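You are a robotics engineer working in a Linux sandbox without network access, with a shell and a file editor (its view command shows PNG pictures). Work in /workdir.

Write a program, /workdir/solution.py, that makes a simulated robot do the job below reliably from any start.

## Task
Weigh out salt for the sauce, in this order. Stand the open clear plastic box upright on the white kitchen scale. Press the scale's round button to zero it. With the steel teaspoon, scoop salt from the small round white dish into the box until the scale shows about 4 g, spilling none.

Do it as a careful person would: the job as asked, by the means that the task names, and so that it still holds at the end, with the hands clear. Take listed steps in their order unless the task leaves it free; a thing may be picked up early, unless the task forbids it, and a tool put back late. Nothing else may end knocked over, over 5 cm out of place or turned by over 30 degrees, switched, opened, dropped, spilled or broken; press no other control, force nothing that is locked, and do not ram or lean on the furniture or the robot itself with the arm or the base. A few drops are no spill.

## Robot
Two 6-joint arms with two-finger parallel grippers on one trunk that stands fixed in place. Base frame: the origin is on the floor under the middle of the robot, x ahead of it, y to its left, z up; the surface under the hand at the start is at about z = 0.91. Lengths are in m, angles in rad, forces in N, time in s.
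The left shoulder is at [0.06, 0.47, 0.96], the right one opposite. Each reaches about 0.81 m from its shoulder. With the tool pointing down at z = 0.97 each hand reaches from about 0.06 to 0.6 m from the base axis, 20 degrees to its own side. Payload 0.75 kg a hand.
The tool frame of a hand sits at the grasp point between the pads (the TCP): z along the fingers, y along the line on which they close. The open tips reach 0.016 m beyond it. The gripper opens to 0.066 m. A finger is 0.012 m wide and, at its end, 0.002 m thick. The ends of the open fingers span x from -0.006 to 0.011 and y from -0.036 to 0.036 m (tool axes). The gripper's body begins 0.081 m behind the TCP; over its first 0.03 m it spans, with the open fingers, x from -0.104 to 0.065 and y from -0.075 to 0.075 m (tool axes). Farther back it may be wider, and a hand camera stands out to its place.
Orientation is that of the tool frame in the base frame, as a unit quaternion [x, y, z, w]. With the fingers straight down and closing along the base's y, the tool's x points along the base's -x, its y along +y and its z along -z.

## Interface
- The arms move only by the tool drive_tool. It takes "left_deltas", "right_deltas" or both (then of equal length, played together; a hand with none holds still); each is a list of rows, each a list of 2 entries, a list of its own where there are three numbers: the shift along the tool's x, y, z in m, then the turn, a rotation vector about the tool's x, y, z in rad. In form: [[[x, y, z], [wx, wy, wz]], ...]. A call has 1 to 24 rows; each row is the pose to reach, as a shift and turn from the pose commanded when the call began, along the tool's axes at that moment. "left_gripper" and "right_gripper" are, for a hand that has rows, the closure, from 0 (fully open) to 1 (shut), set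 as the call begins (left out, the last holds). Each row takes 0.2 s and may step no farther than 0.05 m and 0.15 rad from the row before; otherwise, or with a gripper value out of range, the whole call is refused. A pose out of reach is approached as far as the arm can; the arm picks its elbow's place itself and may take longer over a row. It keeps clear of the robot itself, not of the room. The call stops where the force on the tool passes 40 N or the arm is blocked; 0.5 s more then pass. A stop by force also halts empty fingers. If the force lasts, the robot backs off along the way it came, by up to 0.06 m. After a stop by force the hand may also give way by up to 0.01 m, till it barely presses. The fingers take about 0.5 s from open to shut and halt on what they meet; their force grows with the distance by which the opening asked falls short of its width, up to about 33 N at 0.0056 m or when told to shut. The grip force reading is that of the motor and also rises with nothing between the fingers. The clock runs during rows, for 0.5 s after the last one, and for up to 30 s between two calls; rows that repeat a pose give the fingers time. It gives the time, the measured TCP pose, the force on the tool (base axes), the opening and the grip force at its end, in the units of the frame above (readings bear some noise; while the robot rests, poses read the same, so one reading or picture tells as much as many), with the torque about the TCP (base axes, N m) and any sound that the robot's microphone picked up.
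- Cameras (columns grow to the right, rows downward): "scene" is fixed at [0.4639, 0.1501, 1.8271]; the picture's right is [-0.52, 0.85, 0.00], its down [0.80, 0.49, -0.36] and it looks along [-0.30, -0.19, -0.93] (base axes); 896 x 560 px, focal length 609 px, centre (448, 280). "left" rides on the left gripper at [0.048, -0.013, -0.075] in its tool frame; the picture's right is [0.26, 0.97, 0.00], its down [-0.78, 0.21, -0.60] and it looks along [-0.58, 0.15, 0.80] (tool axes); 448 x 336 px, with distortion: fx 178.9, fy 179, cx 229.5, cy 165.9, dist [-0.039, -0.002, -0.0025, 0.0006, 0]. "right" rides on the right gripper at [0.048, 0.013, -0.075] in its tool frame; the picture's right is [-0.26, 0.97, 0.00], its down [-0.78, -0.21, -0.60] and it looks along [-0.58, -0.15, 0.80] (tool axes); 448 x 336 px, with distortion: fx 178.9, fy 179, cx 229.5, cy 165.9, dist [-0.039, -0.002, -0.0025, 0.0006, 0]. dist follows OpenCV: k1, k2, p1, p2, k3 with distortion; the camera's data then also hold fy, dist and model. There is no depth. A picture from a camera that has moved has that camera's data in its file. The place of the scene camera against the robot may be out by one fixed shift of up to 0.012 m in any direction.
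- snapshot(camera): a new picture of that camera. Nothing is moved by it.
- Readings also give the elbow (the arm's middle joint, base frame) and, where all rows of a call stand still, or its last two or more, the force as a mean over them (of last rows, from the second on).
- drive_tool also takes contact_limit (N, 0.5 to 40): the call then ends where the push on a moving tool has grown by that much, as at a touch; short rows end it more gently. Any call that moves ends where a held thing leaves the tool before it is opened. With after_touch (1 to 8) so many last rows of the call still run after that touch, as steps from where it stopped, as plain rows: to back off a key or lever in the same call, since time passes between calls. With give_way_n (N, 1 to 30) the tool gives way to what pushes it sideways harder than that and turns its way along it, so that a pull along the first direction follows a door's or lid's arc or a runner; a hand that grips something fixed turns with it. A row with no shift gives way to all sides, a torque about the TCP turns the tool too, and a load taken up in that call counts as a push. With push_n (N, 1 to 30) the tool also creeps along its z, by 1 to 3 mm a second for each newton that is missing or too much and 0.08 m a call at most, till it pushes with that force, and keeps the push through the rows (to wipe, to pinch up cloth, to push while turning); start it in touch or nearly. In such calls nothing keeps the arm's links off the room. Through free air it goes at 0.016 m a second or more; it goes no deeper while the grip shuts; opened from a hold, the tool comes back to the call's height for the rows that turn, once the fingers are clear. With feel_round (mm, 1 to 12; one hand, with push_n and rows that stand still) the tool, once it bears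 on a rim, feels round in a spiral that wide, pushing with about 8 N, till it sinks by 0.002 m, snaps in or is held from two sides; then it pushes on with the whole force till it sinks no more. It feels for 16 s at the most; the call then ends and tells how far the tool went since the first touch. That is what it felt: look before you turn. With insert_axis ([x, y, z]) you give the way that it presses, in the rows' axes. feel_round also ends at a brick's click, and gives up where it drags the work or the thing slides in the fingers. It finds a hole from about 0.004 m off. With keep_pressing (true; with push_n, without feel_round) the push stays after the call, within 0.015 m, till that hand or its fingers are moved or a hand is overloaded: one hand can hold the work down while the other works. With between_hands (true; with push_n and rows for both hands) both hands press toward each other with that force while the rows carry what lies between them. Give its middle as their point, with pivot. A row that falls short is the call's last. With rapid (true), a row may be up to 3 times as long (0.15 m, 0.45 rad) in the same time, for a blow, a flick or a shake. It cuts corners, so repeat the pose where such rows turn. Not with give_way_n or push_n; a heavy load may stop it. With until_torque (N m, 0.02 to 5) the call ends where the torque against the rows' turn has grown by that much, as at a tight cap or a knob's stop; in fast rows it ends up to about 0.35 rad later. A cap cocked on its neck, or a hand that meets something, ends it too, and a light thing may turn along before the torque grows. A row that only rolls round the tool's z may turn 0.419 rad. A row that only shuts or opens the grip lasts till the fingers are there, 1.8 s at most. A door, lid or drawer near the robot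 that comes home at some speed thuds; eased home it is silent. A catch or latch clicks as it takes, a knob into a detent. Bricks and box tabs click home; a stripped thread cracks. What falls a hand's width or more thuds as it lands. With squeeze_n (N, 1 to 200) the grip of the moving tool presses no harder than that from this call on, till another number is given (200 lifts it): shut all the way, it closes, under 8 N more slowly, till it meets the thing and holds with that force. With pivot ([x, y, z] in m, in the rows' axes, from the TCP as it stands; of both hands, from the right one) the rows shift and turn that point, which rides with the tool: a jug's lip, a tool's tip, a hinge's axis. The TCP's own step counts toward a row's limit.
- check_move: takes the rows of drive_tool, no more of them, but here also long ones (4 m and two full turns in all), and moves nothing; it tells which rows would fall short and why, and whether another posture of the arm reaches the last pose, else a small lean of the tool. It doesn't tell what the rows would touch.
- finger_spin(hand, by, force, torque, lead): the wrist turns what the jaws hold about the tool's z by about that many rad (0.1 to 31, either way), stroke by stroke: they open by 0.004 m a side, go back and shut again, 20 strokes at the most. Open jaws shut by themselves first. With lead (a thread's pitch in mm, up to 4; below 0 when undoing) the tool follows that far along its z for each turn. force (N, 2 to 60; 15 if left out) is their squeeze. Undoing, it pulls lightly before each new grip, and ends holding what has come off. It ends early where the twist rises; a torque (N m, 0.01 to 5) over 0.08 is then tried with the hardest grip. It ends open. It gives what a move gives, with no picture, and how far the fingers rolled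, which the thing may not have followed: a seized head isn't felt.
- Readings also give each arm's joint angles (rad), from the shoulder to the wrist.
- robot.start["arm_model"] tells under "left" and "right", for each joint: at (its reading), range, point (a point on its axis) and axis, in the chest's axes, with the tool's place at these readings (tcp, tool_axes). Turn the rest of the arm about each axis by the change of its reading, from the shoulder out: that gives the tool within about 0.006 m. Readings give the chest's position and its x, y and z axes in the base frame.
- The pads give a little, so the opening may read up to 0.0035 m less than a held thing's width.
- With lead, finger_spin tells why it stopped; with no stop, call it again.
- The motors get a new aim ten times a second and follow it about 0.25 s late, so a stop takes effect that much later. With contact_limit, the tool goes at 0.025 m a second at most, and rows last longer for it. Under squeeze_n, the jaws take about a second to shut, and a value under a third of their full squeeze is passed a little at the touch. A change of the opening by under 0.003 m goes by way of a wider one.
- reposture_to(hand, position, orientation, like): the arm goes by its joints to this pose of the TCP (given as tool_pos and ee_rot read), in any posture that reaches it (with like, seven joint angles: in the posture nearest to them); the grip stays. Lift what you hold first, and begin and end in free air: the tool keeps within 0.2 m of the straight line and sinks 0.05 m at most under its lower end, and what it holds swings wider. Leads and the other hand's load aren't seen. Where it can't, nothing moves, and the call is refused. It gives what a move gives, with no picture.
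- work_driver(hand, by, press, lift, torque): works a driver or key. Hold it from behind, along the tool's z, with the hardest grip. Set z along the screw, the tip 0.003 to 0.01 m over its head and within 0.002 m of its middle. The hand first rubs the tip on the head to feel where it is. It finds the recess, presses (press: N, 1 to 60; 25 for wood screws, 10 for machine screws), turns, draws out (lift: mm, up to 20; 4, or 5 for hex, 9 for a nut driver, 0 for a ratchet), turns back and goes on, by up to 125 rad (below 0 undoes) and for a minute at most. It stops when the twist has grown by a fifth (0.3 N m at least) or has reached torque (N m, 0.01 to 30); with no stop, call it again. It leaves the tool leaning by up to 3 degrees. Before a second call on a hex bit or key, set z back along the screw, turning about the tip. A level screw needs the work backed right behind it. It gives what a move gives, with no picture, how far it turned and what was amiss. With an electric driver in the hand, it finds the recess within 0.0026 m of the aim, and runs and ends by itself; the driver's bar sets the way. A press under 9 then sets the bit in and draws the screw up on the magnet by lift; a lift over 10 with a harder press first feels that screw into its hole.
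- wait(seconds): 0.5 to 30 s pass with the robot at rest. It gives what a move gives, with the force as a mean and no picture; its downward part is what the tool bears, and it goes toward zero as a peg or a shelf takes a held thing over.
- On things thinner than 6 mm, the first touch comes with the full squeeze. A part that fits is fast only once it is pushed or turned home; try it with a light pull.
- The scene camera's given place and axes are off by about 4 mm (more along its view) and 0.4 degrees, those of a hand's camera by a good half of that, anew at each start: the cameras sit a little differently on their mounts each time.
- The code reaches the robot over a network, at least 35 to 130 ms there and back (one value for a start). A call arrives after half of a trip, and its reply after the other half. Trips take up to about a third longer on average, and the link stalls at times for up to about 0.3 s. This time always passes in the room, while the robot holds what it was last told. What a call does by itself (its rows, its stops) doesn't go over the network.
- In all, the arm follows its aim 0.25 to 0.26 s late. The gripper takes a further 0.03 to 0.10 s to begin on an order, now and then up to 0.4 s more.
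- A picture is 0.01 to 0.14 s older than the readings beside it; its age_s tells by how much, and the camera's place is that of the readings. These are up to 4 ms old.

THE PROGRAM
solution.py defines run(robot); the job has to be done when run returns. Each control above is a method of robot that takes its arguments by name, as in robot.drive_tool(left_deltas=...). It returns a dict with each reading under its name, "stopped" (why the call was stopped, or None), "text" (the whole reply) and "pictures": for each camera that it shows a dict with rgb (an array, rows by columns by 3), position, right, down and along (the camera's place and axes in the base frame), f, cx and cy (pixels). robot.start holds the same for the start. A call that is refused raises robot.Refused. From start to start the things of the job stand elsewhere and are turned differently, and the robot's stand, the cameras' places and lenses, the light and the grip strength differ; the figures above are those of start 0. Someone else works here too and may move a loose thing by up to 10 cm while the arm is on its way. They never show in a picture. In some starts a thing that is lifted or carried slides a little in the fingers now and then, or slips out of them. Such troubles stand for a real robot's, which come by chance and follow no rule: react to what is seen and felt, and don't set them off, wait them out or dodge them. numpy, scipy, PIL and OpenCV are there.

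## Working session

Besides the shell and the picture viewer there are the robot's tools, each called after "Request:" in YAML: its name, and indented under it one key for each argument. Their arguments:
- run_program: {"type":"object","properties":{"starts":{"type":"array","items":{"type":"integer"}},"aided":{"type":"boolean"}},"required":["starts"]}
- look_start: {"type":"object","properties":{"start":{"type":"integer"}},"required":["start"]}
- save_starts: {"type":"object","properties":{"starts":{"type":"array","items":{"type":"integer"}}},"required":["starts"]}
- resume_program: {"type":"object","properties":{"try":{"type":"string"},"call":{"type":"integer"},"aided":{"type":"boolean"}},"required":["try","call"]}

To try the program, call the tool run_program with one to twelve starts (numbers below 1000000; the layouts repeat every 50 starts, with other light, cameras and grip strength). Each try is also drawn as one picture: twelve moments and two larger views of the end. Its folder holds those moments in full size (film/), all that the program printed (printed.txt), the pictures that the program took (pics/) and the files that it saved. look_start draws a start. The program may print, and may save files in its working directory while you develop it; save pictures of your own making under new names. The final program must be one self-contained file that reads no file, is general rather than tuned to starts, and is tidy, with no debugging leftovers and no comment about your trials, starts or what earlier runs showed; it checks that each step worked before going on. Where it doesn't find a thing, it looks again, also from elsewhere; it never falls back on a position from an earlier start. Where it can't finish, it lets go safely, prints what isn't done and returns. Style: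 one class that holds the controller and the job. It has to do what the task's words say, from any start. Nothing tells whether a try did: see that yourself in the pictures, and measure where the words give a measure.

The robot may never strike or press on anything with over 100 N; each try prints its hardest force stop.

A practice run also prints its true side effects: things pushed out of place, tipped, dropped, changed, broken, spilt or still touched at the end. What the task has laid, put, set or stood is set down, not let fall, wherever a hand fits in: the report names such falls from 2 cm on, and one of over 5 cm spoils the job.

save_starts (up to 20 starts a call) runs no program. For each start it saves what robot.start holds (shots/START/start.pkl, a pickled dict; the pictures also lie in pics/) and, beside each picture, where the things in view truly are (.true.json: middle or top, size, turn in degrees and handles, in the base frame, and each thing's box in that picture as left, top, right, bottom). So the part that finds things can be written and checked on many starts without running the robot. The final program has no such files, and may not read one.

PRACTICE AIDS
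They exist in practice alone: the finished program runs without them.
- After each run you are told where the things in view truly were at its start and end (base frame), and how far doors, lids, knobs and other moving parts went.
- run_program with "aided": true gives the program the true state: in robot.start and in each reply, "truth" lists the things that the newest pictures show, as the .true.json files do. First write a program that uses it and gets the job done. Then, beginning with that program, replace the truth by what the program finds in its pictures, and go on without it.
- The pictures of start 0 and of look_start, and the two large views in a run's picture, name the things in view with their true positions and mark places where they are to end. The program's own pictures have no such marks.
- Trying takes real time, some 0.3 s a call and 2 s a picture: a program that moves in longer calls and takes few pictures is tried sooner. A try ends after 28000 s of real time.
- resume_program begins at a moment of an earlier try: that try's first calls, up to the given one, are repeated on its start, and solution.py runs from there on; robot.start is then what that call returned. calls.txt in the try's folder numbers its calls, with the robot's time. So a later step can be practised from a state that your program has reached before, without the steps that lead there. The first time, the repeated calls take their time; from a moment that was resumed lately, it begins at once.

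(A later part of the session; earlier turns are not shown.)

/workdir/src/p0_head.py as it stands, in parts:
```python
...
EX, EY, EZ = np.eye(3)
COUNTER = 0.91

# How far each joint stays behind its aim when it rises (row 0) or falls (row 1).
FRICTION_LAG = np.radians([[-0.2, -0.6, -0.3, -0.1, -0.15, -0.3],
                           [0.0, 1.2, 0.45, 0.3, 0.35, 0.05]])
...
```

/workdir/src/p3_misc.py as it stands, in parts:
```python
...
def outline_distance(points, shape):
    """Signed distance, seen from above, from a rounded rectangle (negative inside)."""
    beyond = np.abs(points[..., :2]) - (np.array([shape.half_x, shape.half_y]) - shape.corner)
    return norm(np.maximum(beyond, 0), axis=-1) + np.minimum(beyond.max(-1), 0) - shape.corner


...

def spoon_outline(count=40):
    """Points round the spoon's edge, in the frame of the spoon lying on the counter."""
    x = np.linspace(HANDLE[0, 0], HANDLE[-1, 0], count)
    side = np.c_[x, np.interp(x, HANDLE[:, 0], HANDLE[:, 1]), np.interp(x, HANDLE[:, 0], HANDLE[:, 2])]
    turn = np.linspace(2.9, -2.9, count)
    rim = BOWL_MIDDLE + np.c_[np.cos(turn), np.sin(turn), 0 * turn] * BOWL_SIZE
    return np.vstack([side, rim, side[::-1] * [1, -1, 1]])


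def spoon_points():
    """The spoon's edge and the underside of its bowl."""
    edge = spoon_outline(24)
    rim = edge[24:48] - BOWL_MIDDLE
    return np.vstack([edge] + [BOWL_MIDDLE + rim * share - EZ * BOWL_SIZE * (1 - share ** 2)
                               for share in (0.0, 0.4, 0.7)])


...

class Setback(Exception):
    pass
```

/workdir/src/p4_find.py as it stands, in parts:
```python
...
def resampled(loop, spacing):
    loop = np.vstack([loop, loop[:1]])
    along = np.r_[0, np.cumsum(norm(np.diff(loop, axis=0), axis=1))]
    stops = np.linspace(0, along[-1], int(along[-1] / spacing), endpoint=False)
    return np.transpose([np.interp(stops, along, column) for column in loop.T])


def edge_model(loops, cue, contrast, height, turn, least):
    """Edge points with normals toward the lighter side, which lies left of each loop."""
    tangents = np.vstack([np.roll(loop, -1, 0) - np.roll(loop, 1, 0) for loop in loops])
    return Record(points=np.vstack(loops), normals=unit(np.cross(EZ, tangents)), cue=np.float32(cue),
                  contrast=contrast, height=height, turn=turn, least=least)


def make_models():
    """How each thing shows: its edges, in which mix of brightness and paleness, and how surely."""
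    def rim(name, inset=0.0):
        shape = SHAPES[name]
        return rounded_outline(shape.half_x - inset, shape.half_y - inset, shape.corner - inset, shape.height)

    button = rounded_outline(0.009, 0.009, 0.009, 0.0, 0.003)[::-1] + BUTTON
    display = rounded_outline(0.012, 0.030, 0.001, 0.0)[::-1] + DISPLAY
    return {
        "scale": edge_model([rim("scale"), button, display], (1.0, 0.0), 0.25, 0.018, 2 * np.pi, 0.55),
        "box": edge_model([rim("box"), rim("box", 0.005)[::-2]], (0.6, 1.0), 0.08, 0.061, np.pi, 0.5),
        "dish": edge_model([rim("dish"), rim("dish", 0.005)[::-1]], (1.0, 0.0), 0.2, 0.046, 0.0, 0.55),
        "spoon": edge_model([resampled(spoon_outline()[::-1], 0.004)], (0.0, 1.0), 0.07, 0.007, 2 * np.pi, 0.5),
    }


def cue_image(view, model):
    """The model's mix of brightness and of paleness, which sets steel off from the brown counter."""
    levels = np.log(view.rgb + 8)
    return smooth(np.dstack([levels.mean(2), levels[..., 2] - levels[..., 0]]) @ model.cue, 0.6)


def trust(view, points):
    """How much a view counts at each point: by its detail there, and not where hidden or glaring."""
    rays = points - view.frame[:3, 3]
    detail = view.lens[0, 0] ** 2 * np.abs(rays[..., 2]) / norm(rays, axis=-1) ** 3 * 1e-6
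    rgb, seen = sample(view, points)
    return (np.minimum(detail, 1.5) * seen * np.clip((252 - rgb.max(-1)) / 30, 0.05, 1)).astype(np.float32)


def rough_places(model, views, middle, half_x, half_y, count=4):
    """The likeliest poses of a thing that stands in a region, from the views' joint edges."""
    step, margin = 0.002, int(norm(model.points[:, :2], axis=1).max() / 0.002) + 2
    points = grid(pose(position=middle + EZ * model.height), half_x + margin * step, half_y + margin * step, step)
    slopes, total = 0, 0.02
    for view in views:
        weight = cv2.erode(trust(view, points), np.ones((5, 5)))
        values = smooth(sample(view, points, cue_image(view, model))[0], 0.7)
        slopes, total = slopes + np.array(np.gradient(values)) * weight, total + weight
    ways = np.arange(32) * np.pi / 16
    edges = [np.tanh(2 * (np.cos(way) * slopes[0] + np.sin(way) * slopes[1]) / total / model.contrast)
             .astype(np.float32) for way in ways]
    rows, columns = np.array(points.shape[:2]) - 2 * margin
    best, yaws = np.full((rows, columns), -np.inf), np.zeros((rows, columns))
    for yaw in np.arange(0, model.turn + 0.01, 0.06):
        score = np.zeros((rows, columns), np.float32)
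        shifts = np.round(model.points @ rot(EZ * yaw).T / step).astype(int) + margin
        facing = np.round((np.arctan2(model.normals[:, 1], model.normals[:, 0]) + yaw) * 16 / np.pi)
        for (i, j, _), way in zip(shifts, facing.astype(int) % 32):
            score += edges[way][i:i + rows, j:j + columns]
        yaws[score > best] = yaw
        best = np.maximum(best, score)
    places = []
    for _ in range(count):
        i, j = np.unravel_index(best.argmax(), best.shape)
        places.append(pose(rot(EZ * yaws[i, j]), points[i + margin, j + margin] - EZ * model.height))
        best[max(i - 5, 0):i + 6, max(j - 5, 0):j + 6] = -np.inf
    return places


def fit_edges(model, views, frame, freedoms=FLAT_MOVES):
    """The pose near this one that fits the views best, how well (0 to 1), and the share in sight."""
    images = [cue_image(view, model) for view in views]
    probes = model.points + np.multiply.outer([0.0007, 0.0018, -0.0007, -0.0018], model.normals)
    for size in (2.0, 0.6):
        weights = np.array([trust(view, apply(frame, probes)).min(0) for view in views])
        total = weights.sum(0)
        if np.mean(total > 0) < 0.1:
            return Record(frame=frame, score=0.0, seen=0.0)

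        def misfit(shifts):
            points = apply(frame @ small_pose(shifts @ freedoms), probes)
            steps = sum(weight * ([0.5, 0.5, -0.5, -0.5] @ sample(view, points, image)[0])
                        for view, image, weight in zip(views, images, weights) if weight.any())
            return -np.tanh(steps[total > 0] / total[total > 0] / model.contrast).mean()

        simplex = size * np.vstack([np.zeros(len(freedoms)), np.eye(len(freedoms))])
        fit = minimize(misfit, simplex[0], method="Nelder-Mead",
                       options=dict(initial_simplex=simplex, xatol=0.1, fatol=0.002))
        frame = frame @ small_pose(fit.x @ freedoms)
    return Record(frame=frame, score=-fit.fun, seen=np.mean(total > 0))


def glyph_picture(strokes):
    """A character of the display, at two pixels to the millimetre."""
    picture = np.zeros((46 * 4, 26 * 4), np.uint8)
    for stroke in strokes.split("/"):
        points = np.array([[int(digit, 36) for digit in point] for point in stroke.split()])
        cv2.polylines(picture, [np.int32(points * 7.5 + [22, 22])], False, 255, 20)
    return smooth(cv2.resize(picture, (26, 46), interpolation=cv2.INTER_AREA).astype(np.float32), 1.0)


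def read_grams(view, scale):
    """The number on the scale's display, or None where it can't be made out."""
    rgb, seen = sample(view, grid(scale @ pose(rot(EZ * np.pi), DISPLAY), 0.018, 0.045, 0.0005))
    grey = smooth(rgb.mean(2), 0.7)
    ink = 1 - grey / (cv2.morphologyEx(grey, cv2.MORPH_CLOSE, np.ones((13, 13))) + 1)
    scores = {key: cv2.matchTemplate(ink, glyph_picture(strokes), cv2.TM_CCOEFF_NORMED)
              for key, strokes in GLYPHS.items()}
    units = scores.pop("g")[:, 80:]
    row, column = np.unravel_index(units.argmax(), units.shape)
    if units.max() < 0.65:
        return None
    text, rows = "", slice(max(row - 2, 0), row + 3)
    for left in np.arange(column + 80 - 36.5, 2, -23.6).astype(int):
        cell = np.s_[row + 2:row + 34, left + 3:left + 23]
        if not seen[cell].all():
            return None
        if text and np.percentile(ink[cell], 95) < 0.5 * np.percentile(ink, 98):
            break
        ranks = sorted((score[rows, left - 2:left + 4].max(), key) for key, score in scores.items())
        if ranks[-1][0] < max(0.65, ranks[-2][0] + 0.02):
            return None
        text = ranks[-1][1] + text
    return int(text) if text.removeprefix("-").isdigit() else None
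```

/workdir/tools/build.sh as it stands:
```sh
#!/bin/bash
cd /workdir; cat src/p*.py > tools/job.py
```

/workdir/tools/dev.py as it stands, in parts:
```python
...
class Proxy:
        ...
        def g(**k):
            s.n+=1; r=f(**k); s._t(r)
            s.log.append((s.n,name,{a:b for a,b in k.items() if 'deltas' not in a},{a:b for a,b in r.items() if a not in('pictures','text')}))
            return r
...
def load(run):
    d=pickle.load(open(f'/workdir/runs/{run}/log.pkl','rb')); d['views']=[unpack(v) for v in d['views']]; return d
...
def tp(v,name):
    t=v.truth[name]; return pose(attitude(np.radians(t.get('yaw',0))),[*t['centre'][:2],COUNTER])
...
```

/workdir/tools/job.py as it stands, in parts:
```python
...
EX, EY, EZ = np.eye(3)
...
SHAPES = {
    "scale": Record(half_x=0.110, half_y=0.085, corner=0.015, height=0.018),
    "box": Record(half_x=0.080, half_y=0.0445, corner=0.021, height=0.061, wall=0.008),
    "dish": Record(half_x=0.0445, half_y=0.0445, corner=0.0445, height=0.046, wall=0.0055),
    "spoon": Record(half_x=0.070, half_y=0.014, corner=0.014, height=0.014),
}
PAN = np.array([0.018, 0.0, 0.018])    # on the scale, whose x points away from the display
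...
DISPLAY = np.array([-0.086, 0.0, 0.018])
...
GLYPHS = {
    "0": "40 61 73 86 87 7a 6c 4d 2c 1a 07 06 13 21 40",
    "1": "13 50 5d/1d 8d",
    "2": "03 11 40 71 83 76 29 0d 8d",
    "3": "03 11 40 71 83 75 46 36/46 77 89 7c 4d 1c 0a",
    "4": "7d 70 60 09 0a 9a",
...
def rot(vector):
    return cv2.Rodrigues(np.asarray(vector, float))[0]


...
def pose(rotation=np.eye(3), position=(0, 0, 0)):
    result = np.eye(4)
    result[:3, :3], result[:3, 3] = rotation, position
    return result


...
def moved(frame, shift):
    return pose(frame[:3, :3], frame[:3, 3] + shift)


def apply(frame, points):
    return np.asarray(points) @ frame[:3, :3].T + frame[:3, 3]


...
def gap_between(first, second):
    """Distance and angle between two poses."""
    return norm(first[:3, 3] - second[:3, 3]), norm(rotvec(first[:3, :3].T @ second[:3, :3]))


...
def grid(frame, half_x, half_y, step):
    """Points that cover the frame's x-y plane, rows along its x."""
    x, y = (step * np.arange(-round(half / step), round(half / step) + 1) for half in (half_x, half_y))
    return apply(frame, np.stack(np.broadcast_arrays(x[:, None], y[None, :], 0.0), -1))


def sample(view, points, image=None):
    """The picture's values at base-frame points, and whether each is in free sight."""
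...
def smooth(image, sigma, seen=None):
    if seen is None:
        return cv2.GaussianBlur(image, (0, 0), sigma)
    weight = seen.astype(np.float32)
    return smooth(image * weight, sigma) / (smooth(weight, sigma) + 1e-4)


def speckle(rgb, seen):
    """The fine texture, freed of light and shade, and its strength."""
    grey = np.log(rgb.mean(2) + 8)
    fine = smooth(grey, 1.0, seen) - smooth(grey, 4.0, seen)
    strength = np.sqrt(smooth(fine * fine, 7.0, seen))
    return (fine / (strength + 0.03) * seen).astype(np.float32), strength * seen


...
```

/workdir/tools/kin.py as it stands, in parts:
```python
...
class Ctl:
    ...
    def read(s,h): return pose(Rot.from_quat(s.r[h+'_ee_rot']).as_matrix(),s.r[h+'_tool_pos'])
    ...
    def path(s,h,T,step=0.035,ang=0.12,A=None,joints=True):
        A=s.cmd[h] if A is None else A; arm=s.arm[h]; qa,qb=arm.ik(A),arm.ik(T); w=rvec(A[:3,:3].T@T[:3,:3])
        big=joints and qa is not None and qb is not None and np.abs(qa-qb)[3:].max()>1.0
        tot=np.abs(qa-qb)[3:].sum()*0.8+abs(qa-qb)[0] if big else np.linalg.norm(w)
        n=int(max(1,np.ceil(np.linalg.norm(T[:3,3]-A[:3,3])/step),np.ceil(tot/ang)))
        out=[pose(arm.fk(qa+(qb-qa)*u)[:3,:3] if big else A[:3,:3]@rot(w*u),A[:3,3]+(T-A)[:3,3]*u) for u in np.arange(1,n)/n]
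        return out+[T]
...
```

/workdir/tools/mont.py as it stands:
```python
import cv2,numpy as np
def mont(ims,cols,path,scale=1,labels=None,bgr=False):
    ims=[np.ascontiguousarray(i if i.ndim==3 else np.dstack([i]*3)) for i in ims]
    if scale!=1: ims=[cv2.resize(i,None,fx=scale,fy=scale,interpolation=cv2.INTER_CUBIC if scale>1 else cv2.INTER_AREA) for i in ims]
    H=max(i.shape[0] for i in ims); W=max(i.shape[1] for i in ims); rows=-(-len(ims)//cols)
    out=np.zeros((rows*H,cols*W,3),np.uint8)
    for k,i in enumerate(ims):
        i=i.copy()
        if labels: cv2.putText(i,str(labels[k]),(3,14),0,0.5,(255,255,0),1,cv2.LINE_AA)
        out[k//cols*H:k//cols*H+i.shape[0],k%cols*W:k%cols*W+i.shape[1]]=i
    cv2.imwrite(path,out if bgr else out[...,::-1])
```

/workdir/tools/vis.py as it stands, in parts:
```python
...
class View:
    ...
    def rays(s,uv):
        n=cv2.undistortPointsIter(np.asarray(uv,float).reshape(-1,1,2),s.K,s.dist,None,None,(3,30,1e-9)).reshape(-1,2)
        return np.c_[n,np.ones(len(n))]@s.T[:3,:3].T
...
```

View /workdir/tmp/a.png

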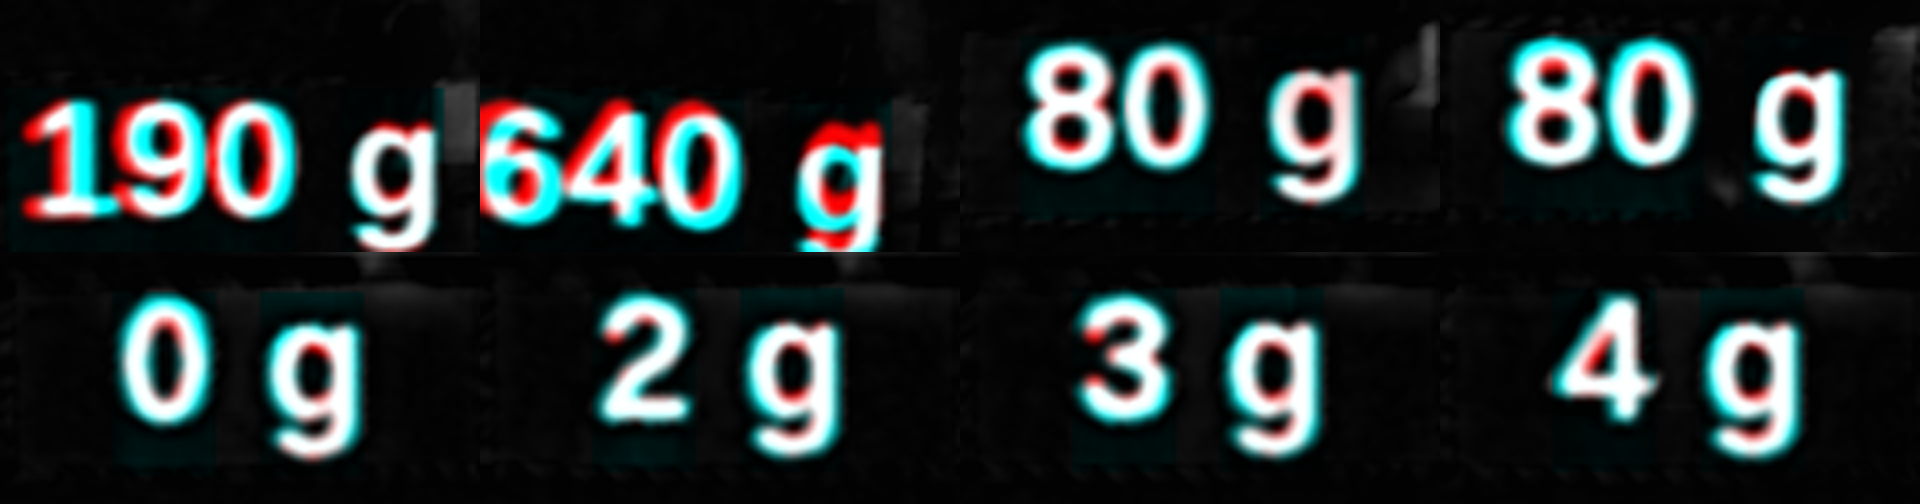

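```bash
cd /workdir && python3 - <<'E'
s=open('src/p4_find.py').read()
s=s.replace('''def rough_places(model, views, middle, half_x, half_y, count=4):
    """The likeliest poses of a thing that stands in a region, from the views' joint edges."""
    step, margin = 0.002, int(norm(model.points[:, :2], axis=1).max() / 0.002) + 2
    points = grid(pose(position=middle + EZ * model.height), half_x + margin * step, half_y + margin * step, step)
''','''def rough_places(model, views, frame, reach, swing, count):
    """The likeliest poses of a thing near a pose, from the views' joint edges."""
    step, margin = 0.002, int(norm(model.points[:, :2], axis=1).max() / 0.002) + 2
    points = grid(moved(frame, EZ * model.height), *(np.broadcast_to(reach, 2) + margin * step), step)
''')
s=s.replace("for yaw in np.arange(0, model.turn + 0.01, 0.06):","for yaw in np.arange(-1, 1.001, 0.06 / min(swing, model.turn / 2)) * min(swing, model.turn / 2):" if 0 else "turns = int(min(swing, model.turn / 2) / 0.06)\n    for yaw in np.arange(-turns, turns + 1) * 0.06:")
s=s.replace("pose(rot(EZ * yaws[i, j]), points","pose(frame[:3, :3] @ rot(EZ * yaws[i, j]), points")
s=s.replace('''def glyph_picture''','''def best_fit(model, views, frame, reach, swing=np.pi, count=4):
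    fits = [fit_edges(model, views, place) for place in rough_places(model, views, frame, reach, swing, count)]
    return max(fits, key=lambda fit: fit.score * min(1.0, fit.seen / 0.7))


def glyph_picture''')
open('src/p4_find.py','w').write(s)
E
tools/build.sh
cat > tmp/z.py <<'E'
import sys,glob,time,itertools; sys.path.insert(0,'/workdir/tools')
from dev import *
M=make_models(); S_=[]
for run,sel in (('007_start34',{17:'190',18:'640',19:'80',20:'80',21:'80'}),('010_start34',{2:'0',10:'2',15:'2',24:'3',30:'3',35:'4'}),('011_start50',{15:'0'}),('011_start68',{16:'0'})):
    d=load(run); V=d['views']; S0=tp(V[-1],'kitchen scale')@pose(rot(EZ*np.pi/2))
    for i,txt in sel.items():
        v=V[i]; f=best_fit(M['scale'],[v],S0,0.012,0.07,1); print(i,'%.2f %.2f'%(f.score,f.seen),((f.frame-S0)[:2,3]*1000).round(1),end='; ')
        rgb, seen = sample(v, grid(f.frame @ pose(rot(EZ * np.pi), DISPLAY), 0.018, 0.045, 0.0005))
        grey = smooth(rgb.mean(2), 0.7)
        S_.append((txt,1 - grey / (cv2.morphologyEx(grey, cv2.MORPH_CLOSE, np.ones((13, 13))) + 1)))
pickle.dump(S_,open('tmp/inks.pkl','wb'))
def gp(strokes,ux,uy,th,sg):
    picture = np.zeros((46 * 4, 26 * 4), np.uint8)
    for stroke in strokes.split("/"):
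        points = np.array([[int(digit, 36) for digit in point] for point in stroke.split()])
        cv2.polylines(picture, [np.int32(points * [ux,uy] + [20, 20])], False, 255, th)
    return smooth(cv2.resize(picture, (26, 46), interpolation=cv2.INTER_AREA).astype(np.float32), sg)
res=[]
for ux,uy,th,sg in itertools.product((7.5,8,8.3),(7.5,8,8.3),(18,21,24),(.8,1.3)):
    T={k:gp(s,ux,uy,th,sg) for k,s in GLYPHS.items()}; out=[]
    for txt,ink in S_:
        sc={k:cv2.matchTemplate(ink,t,cv2.TM_CCOEFF_NORMED) for k,t in T.items()}; g=sc.pop('g'); r,c=np.unravel_index(g[:,80:].argmax(),g[:,80:].shape); c+=80
        for k,ch in enumerate(txt[::-1]):
            l=int(c-36.5-23.6*k); m={q:s[r-2:r+3,l-2:l+4].max() for q,s in sc.items()}; b=m.pop(ch); out.append((b,(1-max(m.values()))/(1-b),ch,max(m,key=m.get)))
    res.append((np.mean([o[0] for o in out]),min(o[1] for o in out),ux,uy,th,sg,out))
res.sort(key=lambda r:-r[0]); print()
for r in res[:5]: print(np.round(r[:6],3))
print(['%s/%s %.2f %.1f'%(o[2],o[3],o[0],o[1]) for o in res[0][6]])
E
python3 tmp/z.py
```

```text
17 0.61 0.61 [-5.  -2.1]; 18 0.59 0.59 [-5.1 -2.5]; 19 0.70 0.59 [-4.8 -2.9]; 20 0.59 1.00 [-4.9 -0.8]; 21 0.45 1.00 [-5.6  0. ]; 2 0.75 1.00 [-4.4 -1.1]; 10 0.72 1.00 [-4.5 -0.8]; 15 0.75 1.00 [-4.4 -1.1]; 24 0.74 1.00 [-4.6 -1.1]; 30 0.72 1.00 [-4.4 -1. ]; 35 0.73 1.00 [-4.4 -1. ]; 15 0.87 0.59 [4.4 0.6]; 16 0.85 0.63 [-5.8  1.3]; 
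[ 0.927  1.018  7.5    8.3   21.     1.3  ]
[ 0.927  0.967  8.3    8.    18.     1.3  ]
[ 0.926  1.005  7.5    8.3   18.     1.3  ]
[ 0.926  0.98   8.3    8.    21.     1.3  ]
[ 0.926  1.049  7.5    8.    21.     1.3  ]
['0/8 0.96 4.7', '9/8 0.83 1.5', '1/3 0.84 2.3', '0/6 0.95 3.7', '4/3 0.90 4.8', '6/8 0.74 1.0', '0/6 0.95 2.7', '8/6 0.95 1.7', '0/6 0.94 2.4', '8/6 0.95 2.1', '0/6 0.94 2.5', '8/6 0.94 1.8', '0/6 0.95 2.7', '2/3 0.97 7.6', '2/3 0.97 8.7', '3/8 0.96 4.2', '3/8 0.95 3.4', '4/0 0.95 8.0', '0/6 0.95 3.1', '0/9 0.96 3.3']
```

```bash
cd /workdir && python3 - <<'E'
s=open('src/p4_find.py').read()
s=s.replace("np.int32(points * 7.5 + [22, 22])], False, 255, 20)","np.int32(8 * points + 20)], False, 255, 21)").replace("astype(np.float32), 1.0)","astype(np.float32), 1.3)")
s=s.replace("if ranks[-1][0] < max(0.65, ranks[-2][0] + 0.02):","if 1 - ranks[-1][0] > min(0.25, 0.75 * (1 - ranks[-2][0])):").replace("units.max() < 0.65","units.max() < 0.75")
s=s.replace('''def glyph_picture''','''def bare_counter(views):
    """For each cell of the work area, how far the speckled counter reaches round it."""
    points = grid(WORK_MIDDLE, *WORK_REACH, MAP_STEP)
    votes = 0
    for view in views:
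        grey = np.log(sample(view, points)[0].mean(2) + 8)
        fine = np.abs(smooth(grey, 0.7) - smooth(grey, 2.5))
        speckled = cv2.medianBlur(np.uint8(fine > 0.02), 11)
        votes = votes + trust(view, points) * (2.0 * speckled - 1)
    bare = cv2.medianBlur(np.uint8(votes > 0), 9)
    return cv2.distanceTransform(bare, cv2.DIST_L2, 3) * MAP_STEP


def glyph_picture''')
open('src/p4_find.py','w').write(s)
s=open('src/p0_head.py').read()
s=s.replace("COUNTER = 0.91\n","COUNTER = 0.91\nWORK_MIDDLE = np.c_[np.eye(4)[:, :3], [0.47, 0.0, COUNTER, 1.0]]\nWORK_REACH, MAP_STEP = np.array([0.27, 0.42]), 0.002\n")
open('src/p0_head.py','w').write(s)
E
tools/build.sh
cat > tmp/z.py <<'E'
import sys,glob; sys.path.insert(0,'/workdir/tools')
from dev import *
from mont import *
ims=[];lab=[]
for run in sorted(glob.glob('runs/011_*')):
    d=load(run[5:]); V=d['views'][:13]
    b=bare_counter(V); im=sample(V[0],grid(WORK_MIDDLE,*WORK_REACH,MAP_STEP))[0].copy()
    im[...,0]+=80*(b==0); im[...,1]+=60*(b>0.012)
    ims.append(np.ascontiguousarray(im[::-1,::-1].clip(0,255).astype(np.uint8))); lab.append(run[9:])
mont(ims,4,'/workdir/tmp/a.png',1,labels=lab)
E
python3 tmp/z.py
```

```text
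(no output)
```

View /workdir/tmp/a.png

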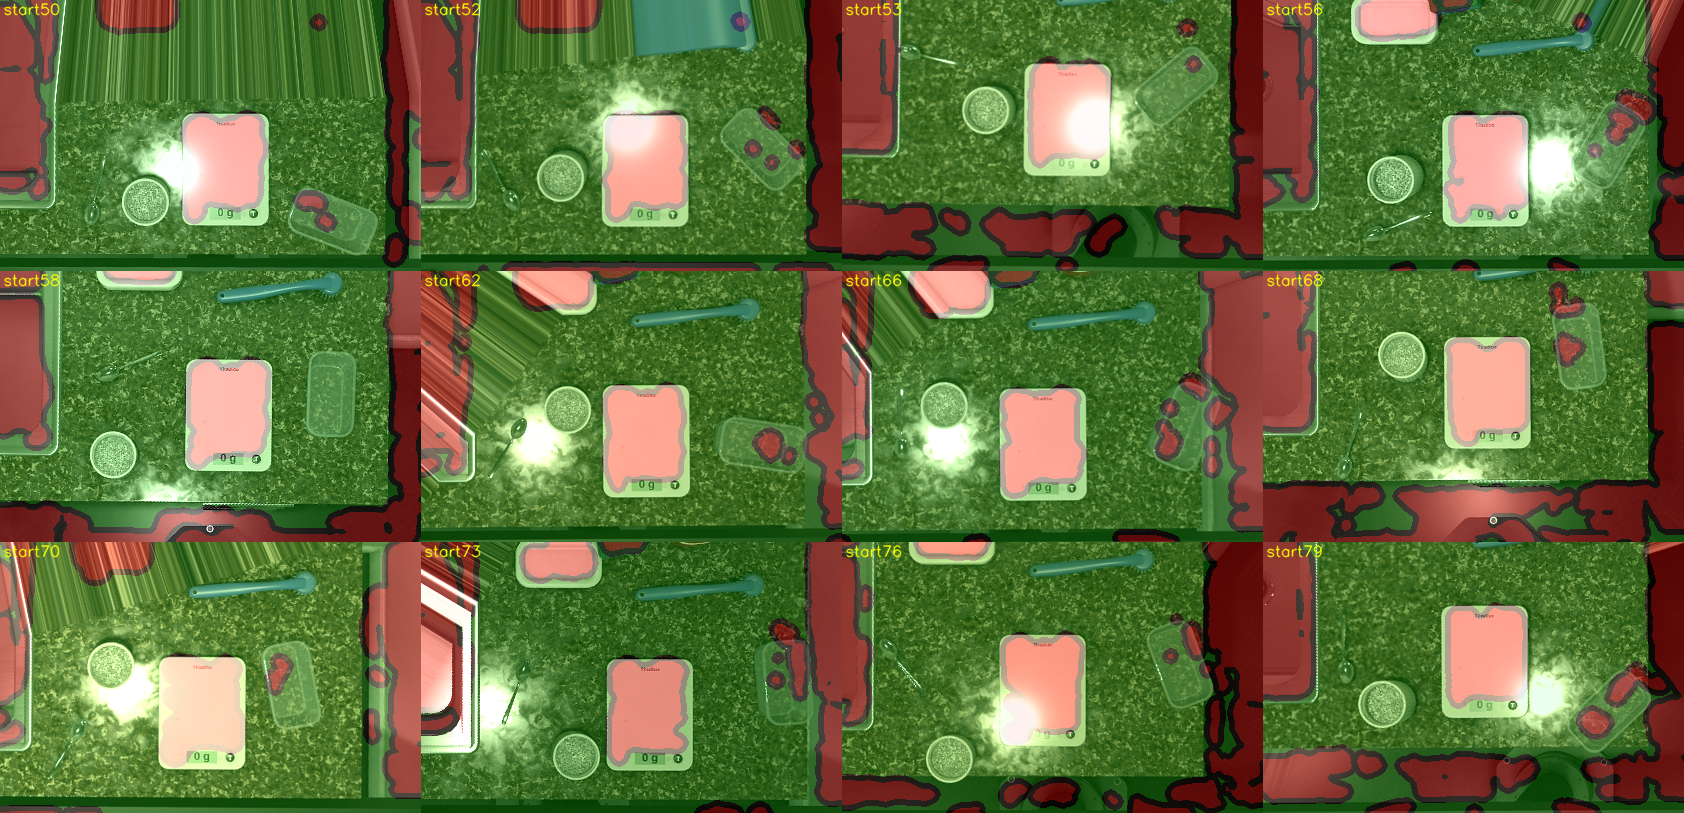

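```bash
cd /workdir && python3 - <<'E'
s=open('src/p4_find.py').read()
a=s.index('def bare_counter'); b=s.index('def glyph_picture')
s=s[:a]+'''def bare_counter(views):
    """For each cell of the work area, how far the counter's own colour reaches round it."""
    points = grid(WORK_MIDDLE, *WORK_REACH, MAP_STEP)
    votes = 0
    for camera in {view.camera for view in views}:
        own = [view for view in views if view.camera == camera]
        pale = np.array([smooth(sample(view, points, cue_image(view, (0, 1)))[0], 1.5) for view in own])
        weights = np.array([trust(view, points) for view in own])
        brown = np.percentile(pale[weights > 0.1], 25)
        votes = votes + (weights * np.sign(0.11 - np.abs(pale - brown))).sum(0)
    bare = cv2.medianBlur(np.uint8(votes > 0), 7)
    return cv2.distanceTransform(bare, cv2.DIST_L2, 3) * MAP_STEP


'''+s[b:]
s=s.replace('def cue_image(view, model):\n    """The model\'s mix of','def cue_image(view, cue):\n    """A mix of').replace("@ model.cue, 0.6)","@ np.float32(cue), 0.6)").replace("cue_image(view, model)","cue_image(view, model.cue)").replace("cue=np.float32(cue)","cue=cue")
open('src/p4_find.py','w').write(s)
E
tools/build.sh; python3 tmp/z.py
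```

```text
(no output)
```

View /workdir/tmp/a.png

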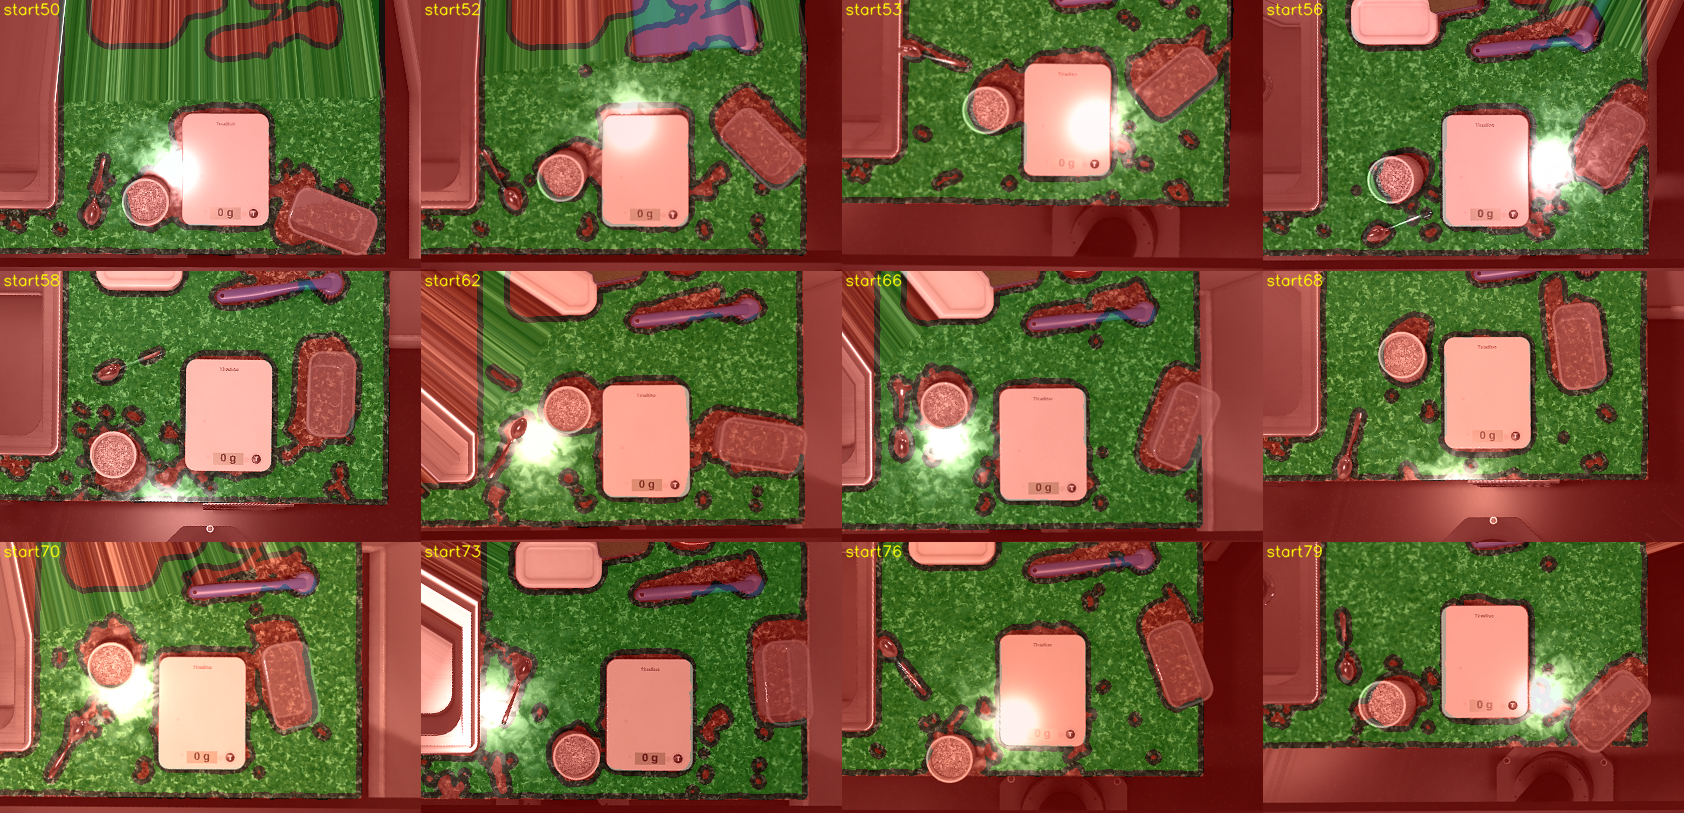

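```bash
cd /workdir && python3 - <<'E'
s=open('src/p4_find.py').read()
s=s.replace("votes = votes + (weights * np.sign(0.11 - np.abs(pale - brown))).sum(0)","votes = votes + (weights * ((np.abs(pale - brown) < 0.11) - 0.3)).sum(0)").replace("np.uint8(votes > 0), 7)","np.uint8(votes > 0), 13)")
s=s.replace("contrast=contrast, height=height, turn=turn, least=least)","contrast=contrast, height=height, turn=turn, least=least, backdrop=None)")
s=s.replace('''def trust(view, points):
    """How much a view counts at each point: by its detail there, and not where hidden or glaring."""
''','''def trust(view, points, backdrop=None):
    """How much a view counts at each point: by its detail there, and not where hidden or glaring.

    With the scale as backdrop the sign turns in front of it, where clear plastic shows darker.
    """
''')
s=s.replace('''    return (np.minimum(detail, 1.5) * seen * np.clip((252 - rgb.max(-1)) / 30, 0.05, 1)).astype(np.float32)
''','''    weight = np.minimum(detail, 1.5) * seen * np.clip((252 - rgb.max(-1)) / 30, 0.05, 1)
    if backdrop is not None:
        behind = view.frame[:3, 3] + rays * (COUNTER + PAN[2] - view.frame[2, 3]) / rays[..., 2:]
        weight *= np.clip(outline_distance(apply(inv(backdrop), behind), SHAPES["scale"]) / 0.008, -1, 1)
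    return weight.astype(np.float32)
''')
s=s.replace('''        weight = cv2.erode(trust(view, points), np.ones((5, 5)))
''','''        weight = trust(view, points, model.backdrop)
        weight = np.sign(weight) * cv2.erode(np.abs(weight), np.ones((5, 5)))
''').replace("* weight, total + weight","* weight, total + np.abs(weight)")
s=s.replace('''        weights = np.array([trust(view, apply(frame, probes)).min(0) for view in views])
        total = weights.sum(0)
''','''        weights = np.array([trust(view, apply(frame, probes), model.backdrop) for view in views])
        weights = weights.mean(1) * weights.all(1)
        total = np.abs(weights).sum(0)
''')
s=s.replace("[resampled(spoon_outline()[::-1], 0.004)]","[spoon_outline(16, 36)[::-1]]")
s=s.replace('''def glyph_picture''','''def salt_level(views, dish):
    """The height in the dish at which the views agree best on the grains."""
    levels, agreement = np.arange(0.018, 0.040, 0.001), []
    for level in levels:
        points = grid(moved(dish, EZ * level), 0.02, 0.02, 0.001)
        textures = [speckle(*sample(view, points))[0] for view in views]
        agreement.append(np.mean(np.sum(textures, 0) ** 2 - np.sum(np.square(textures), 0)))
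    return levels[np.argmax(agreement)]


def glyph_picture''')
open('src/p4_find.py','w').write(s)

s=open('src/p3_misc.py').read()
s=s.replace('''def spoon_outline(count=40):''','''def spoon_outline(on_handle, on_bowl):''').replace("HANDLE[-1, 0], count)","HANDLE[-1, 0], on_handle)").replace("np.linspace(2.9, -2.9, count)","np.linspace(2.75, -2.75, on_bowl)").replace("spoon_outline(24)","spoon_outline(12, 24)").replace("edge[24:48]","edge[12:36]")
s=s[:s.index('class Setback')]
open('src/p3_misc.py','w').write(s)
E
tools/build.sh
cat > tmp/z.py <<'E'
import sys,glob,time; sys.path.insert(0,'/workdir/tools')
from dev import *
M=make_models()
for run in sorted(glob.glob('runs/011_*')):
    d=load(run[5:]); V=d['views']; U=[v for v in V if v.tag=='dish' and v.camera!='scene']
    f=best_fit(M['dish'],U,tp(V[12],'salt dish'),.012)
    m=M['spoon']; fits=[fit_edges(m,V[:13],p) for p in rough_places(m,V[:13],WORK_MIDDLE,WORK_REACH,np.pi,6)]
    fits.sort(key=lambda f:-f.score*min(1,f.seen/.7)); b=fits[0]
    print(run[9:],'%.3f %.3f'%(salt_level(U,f.frame),salt_level(V[:7],f.frame)),['%.2f %.0f %.0f'%(g.score,*np.multiply(gap_between(g.frame,b.frame),[1000,57])) for g in fits[:4]])
E
python3 tmp/z.py
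```

```text
start50 0.029 0.028 ['0.90 0 0', '0.68 514 107', '0.67 514 107', '0.63 473 109']
start52 0.029 0.028 ['0.92 0 0', '0.67 535 63', '0.66 535 62', '0.59 493 74']
start53 0.028 0.028 ['0.68 0 0', '0.51 313 152', '0.50 300 153', '0.46 332 154']
start56 0.029 0.028 ['0.89 0 0', '0.65 416 11', '0.62 509 163', '0.52 460 1']
start58 0.028 0.028 ['0.93 0 0', '0.81 388 160', '0.74 279 12', '0.66 369 158']
start62 0.028 0.028 ['0.85 0 0', '0.73 504 52', '0.71 513 53', '0.67 410 130']
start66 0.030 0.028 ['0.93 0 0', '0.70 378 81', '0.68 480 96', '0.64 373 86']
start68 0.028 0.028 ['0.90 0 0', '0.90 0 0', '0.72 468 62', '0.56 460 106']
start70 0.029 0.028 ['0.94 0 0', '0.77 540 53', '0.71 524 57', '0.71 448 129']
start73 0.026 0.028 ['0.80 0 0', '0.68 366 120', '0.63 360 62', '0.55 421 128']
start76 0.027 0.028 ['0.96 0 0', '0.80 481 121', '0.72 377 62', '0.68 433 62']
start79 0.030 0.028 ['0.93 0 0', '0.93 0 0', '0.57 93 176', '0.46 355 97']
```

```bash
cd /workdir && python3 - <<'E'
s=open('src/p4_find.py').read()
a=s.index('def salt_level'); b=s.index('def glyph_picture'); s=s[:a]+s[b:]
a=s.index('def cue_image'); b=s.index('def trust')
s=s[:a]+'''def cue_image(view, cue):
    """A mix of brightness and of paleness: grey is paler than the brown counter, blue is not."""
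    levels = smooth(np.log(view.rgb + 8), 0.6)
    pale = levels[..., 2] - levels[..., 0]
    pale -= np.percentile(smooth(pale, 3.0)[view.free > 0], 15)
    return cue[0] * levels.mean(2) + cue[1] * np.minimum(pale, 1.0 - pale)


'''+s[b:]
a=s.index('    votes = 0\n'); b=s.index('    bare = cv2')
s=s[:a]+'''    votes = 0
    for view in views:
        brown = np.abs(smooth(sample(view, points, cue_image(view, (0, 1)))[0], 1.5)) < 0.12
        votes = votes + trust(view, points) * (brown - 0.3)
'''+s[b:]
open('src/p4_find.py','w').write(s)
E
tools/build.sh
cat > tmp/z.py <<'E'
import sys,glob,time; sys.path.insert(0,'/workdir/tools')
from dev import *
from mont import *
M=make_models(); ims=[]
for run in sorted(glob.glob('runs/011_*')):
    d=load(run[5:]); V=d['views']; out=run[9:]
    for name in ('spoon','box'):
        m=M[name]; fits=[fit_edges(m,V[:13],p) for p in rough_places(m,V[:13],WORK_MIDDLE,WORK_REACH,np.pi,4)]
        fits.sort(key=lambda f:-f.score*min(1,f.seen/.7)); b=fits[0]
        U=[v for v in V if v.tag==name and v.camera!='scene']
        out+=str(['%.2f %.0f'%(g.score,1000*gap_between(g.frame,b.frame)[0]) for g in fits[:3]])+' near '+' '.join('%.2f/%.1f'%(g.score,g.seen) for g in [best_fit(m,u,b.frame,.012,.13,1) for u in (U,U[:1],U[1:],V[:1])])+' | '
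    print(out)
    b=bare_counter(V[:13]); im=sample(V[0],grid(WORK_MIDDLE,*WORK_REACH,MAP_STEP))[0].copy()
    im[...,0]+=80*(b==0); im[...,1]+=60*(b>0.012)
    ims.append(np.ascontiguousarray(im[::-1,::-1].clip(0,255).astype(np.uint8)))
mont(ims,4,'/workdir/tmp/a.png',0.6)
E
python3 tmp/z.py
```

```text
start50['0.90 0', '0.52 440', '0.50 457'] near 0.91/1.0 0.60/1.0 0.87/1.0 0.83/1.0 | ['0.92 0', '0.56 23', '0.53 16'] near 0.85/1.0 0.86/0.9 0.83/0.9 0.90/1.0 | 
start52['0.92 0', '0.51 471', '0.47 543'] near 0.86/1.0 0.53/1.0 0.95/1.0 0.94/1.0 | ['0.86 0', '0.55 677', '0.48 16'] near 0.88/1.0 0.87/0.9 0.84/0.9 0.91/1.0 | 
start53['0.68 0', '0.40 309', '0.39 331'] near 0.82/1.0 0.73/0.9 0.84/1.0 0.76/1.0 | ['0.80 0', '0.49 16', '0.48 15'] near 0.85/1.0 0.81/0.9 0.70/1.0 0.85/1.0 | 
start56['0.89 0', '0.46 405', '0.46 510'] near 0.94/1.0 0.92/1.0 0.85/0.9 0.89/1.0 | ['0.90 0', '0.54 18', '0.50 12'] near 0.89/1.0 0.84/0.9 0.88/0.9 0.73/1.0 | 
start58['0.93 0', '0.50 19', '0.37 277'] near 0.97/1.0 0.94/1.0 0.96/1.0 0.95/1.0 | ['0.90 0', '0.55 11', '0.54 27'] near 0.92/1.0 0.88/0.9 0.92/0.9 0.96/1.0 | 
start62['0.85 0', '0.58 516', '0.52 407'] near 0.97/1.0 0.89/1.0 0.96/1.0 0.27/1.0 | ['0.91 0', '0.57 16', '0.52 12'] near 0.89/1.0 0.78/0.8 0.94/0.9 0.91/1.0 | 
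start66['0.93 0', '0.56 375', '0.45 372'] near 0.90/1.0 0.47/1.0 0.98/1.0 0.51/1.0 | ['0.87 0', '0.58 17', '0.52 37'] near 0.85/1.0 0.85/0.8 0.82/0.9 0.82/1.0 | 
start68['0.90 0', '0.90 0', '0.90 0'] near 0.86/1.0 0.82/1.0 0.82/1.0 0.95/1.0 | ['0.83 0', '0.57 7', '0.51 24'] near 0.69/1.0 0.78/0.9 0.74/0.9 0.93/1.0 | 
start70['0.95 0', '0.94 0', '0.58 15'] near 0.98/1.0 0.95/1.0 0.90/1.0 0.83/1.0 | ['0.85 0', '0.54 544', '0.53 583'] near 0.87/1.0 0.91/0.9 0.62/0.9 0.93/1.0 | 
start73['0.80 0', '0.56 477', '0.54 359'] near 0.90/1.0 0.65/1.0 0.98/1.0 0.47/1.0 | ['0.85 0', '0.50 12', '0.45 494'] near 0.87/1.0 0.91/0.9 0.82/0.9 0.85/1.0 | 
start76['0.96 0', '0.49 373', '0.43 365'] near 0.95/1.0 0.70/1.0 0.96/1.0 0.96/1.0 | ['0.86 0', '0.53 494', '0.52 16'] near 0.88/1.0 0.91/0.9 0.82/0.8 0.94/1.0 | 
start79['0.93 0', '0.93 0', '0.57 93'] near 0.89/1.0 0.98/0.8 0.68/1.0 0.93/1.0 | ['0.92 0', '0.54 24', '0.49 18'] near 0.87/1.0 0.89/0.9 0.82/0.9 0.88/1.0 | 
```

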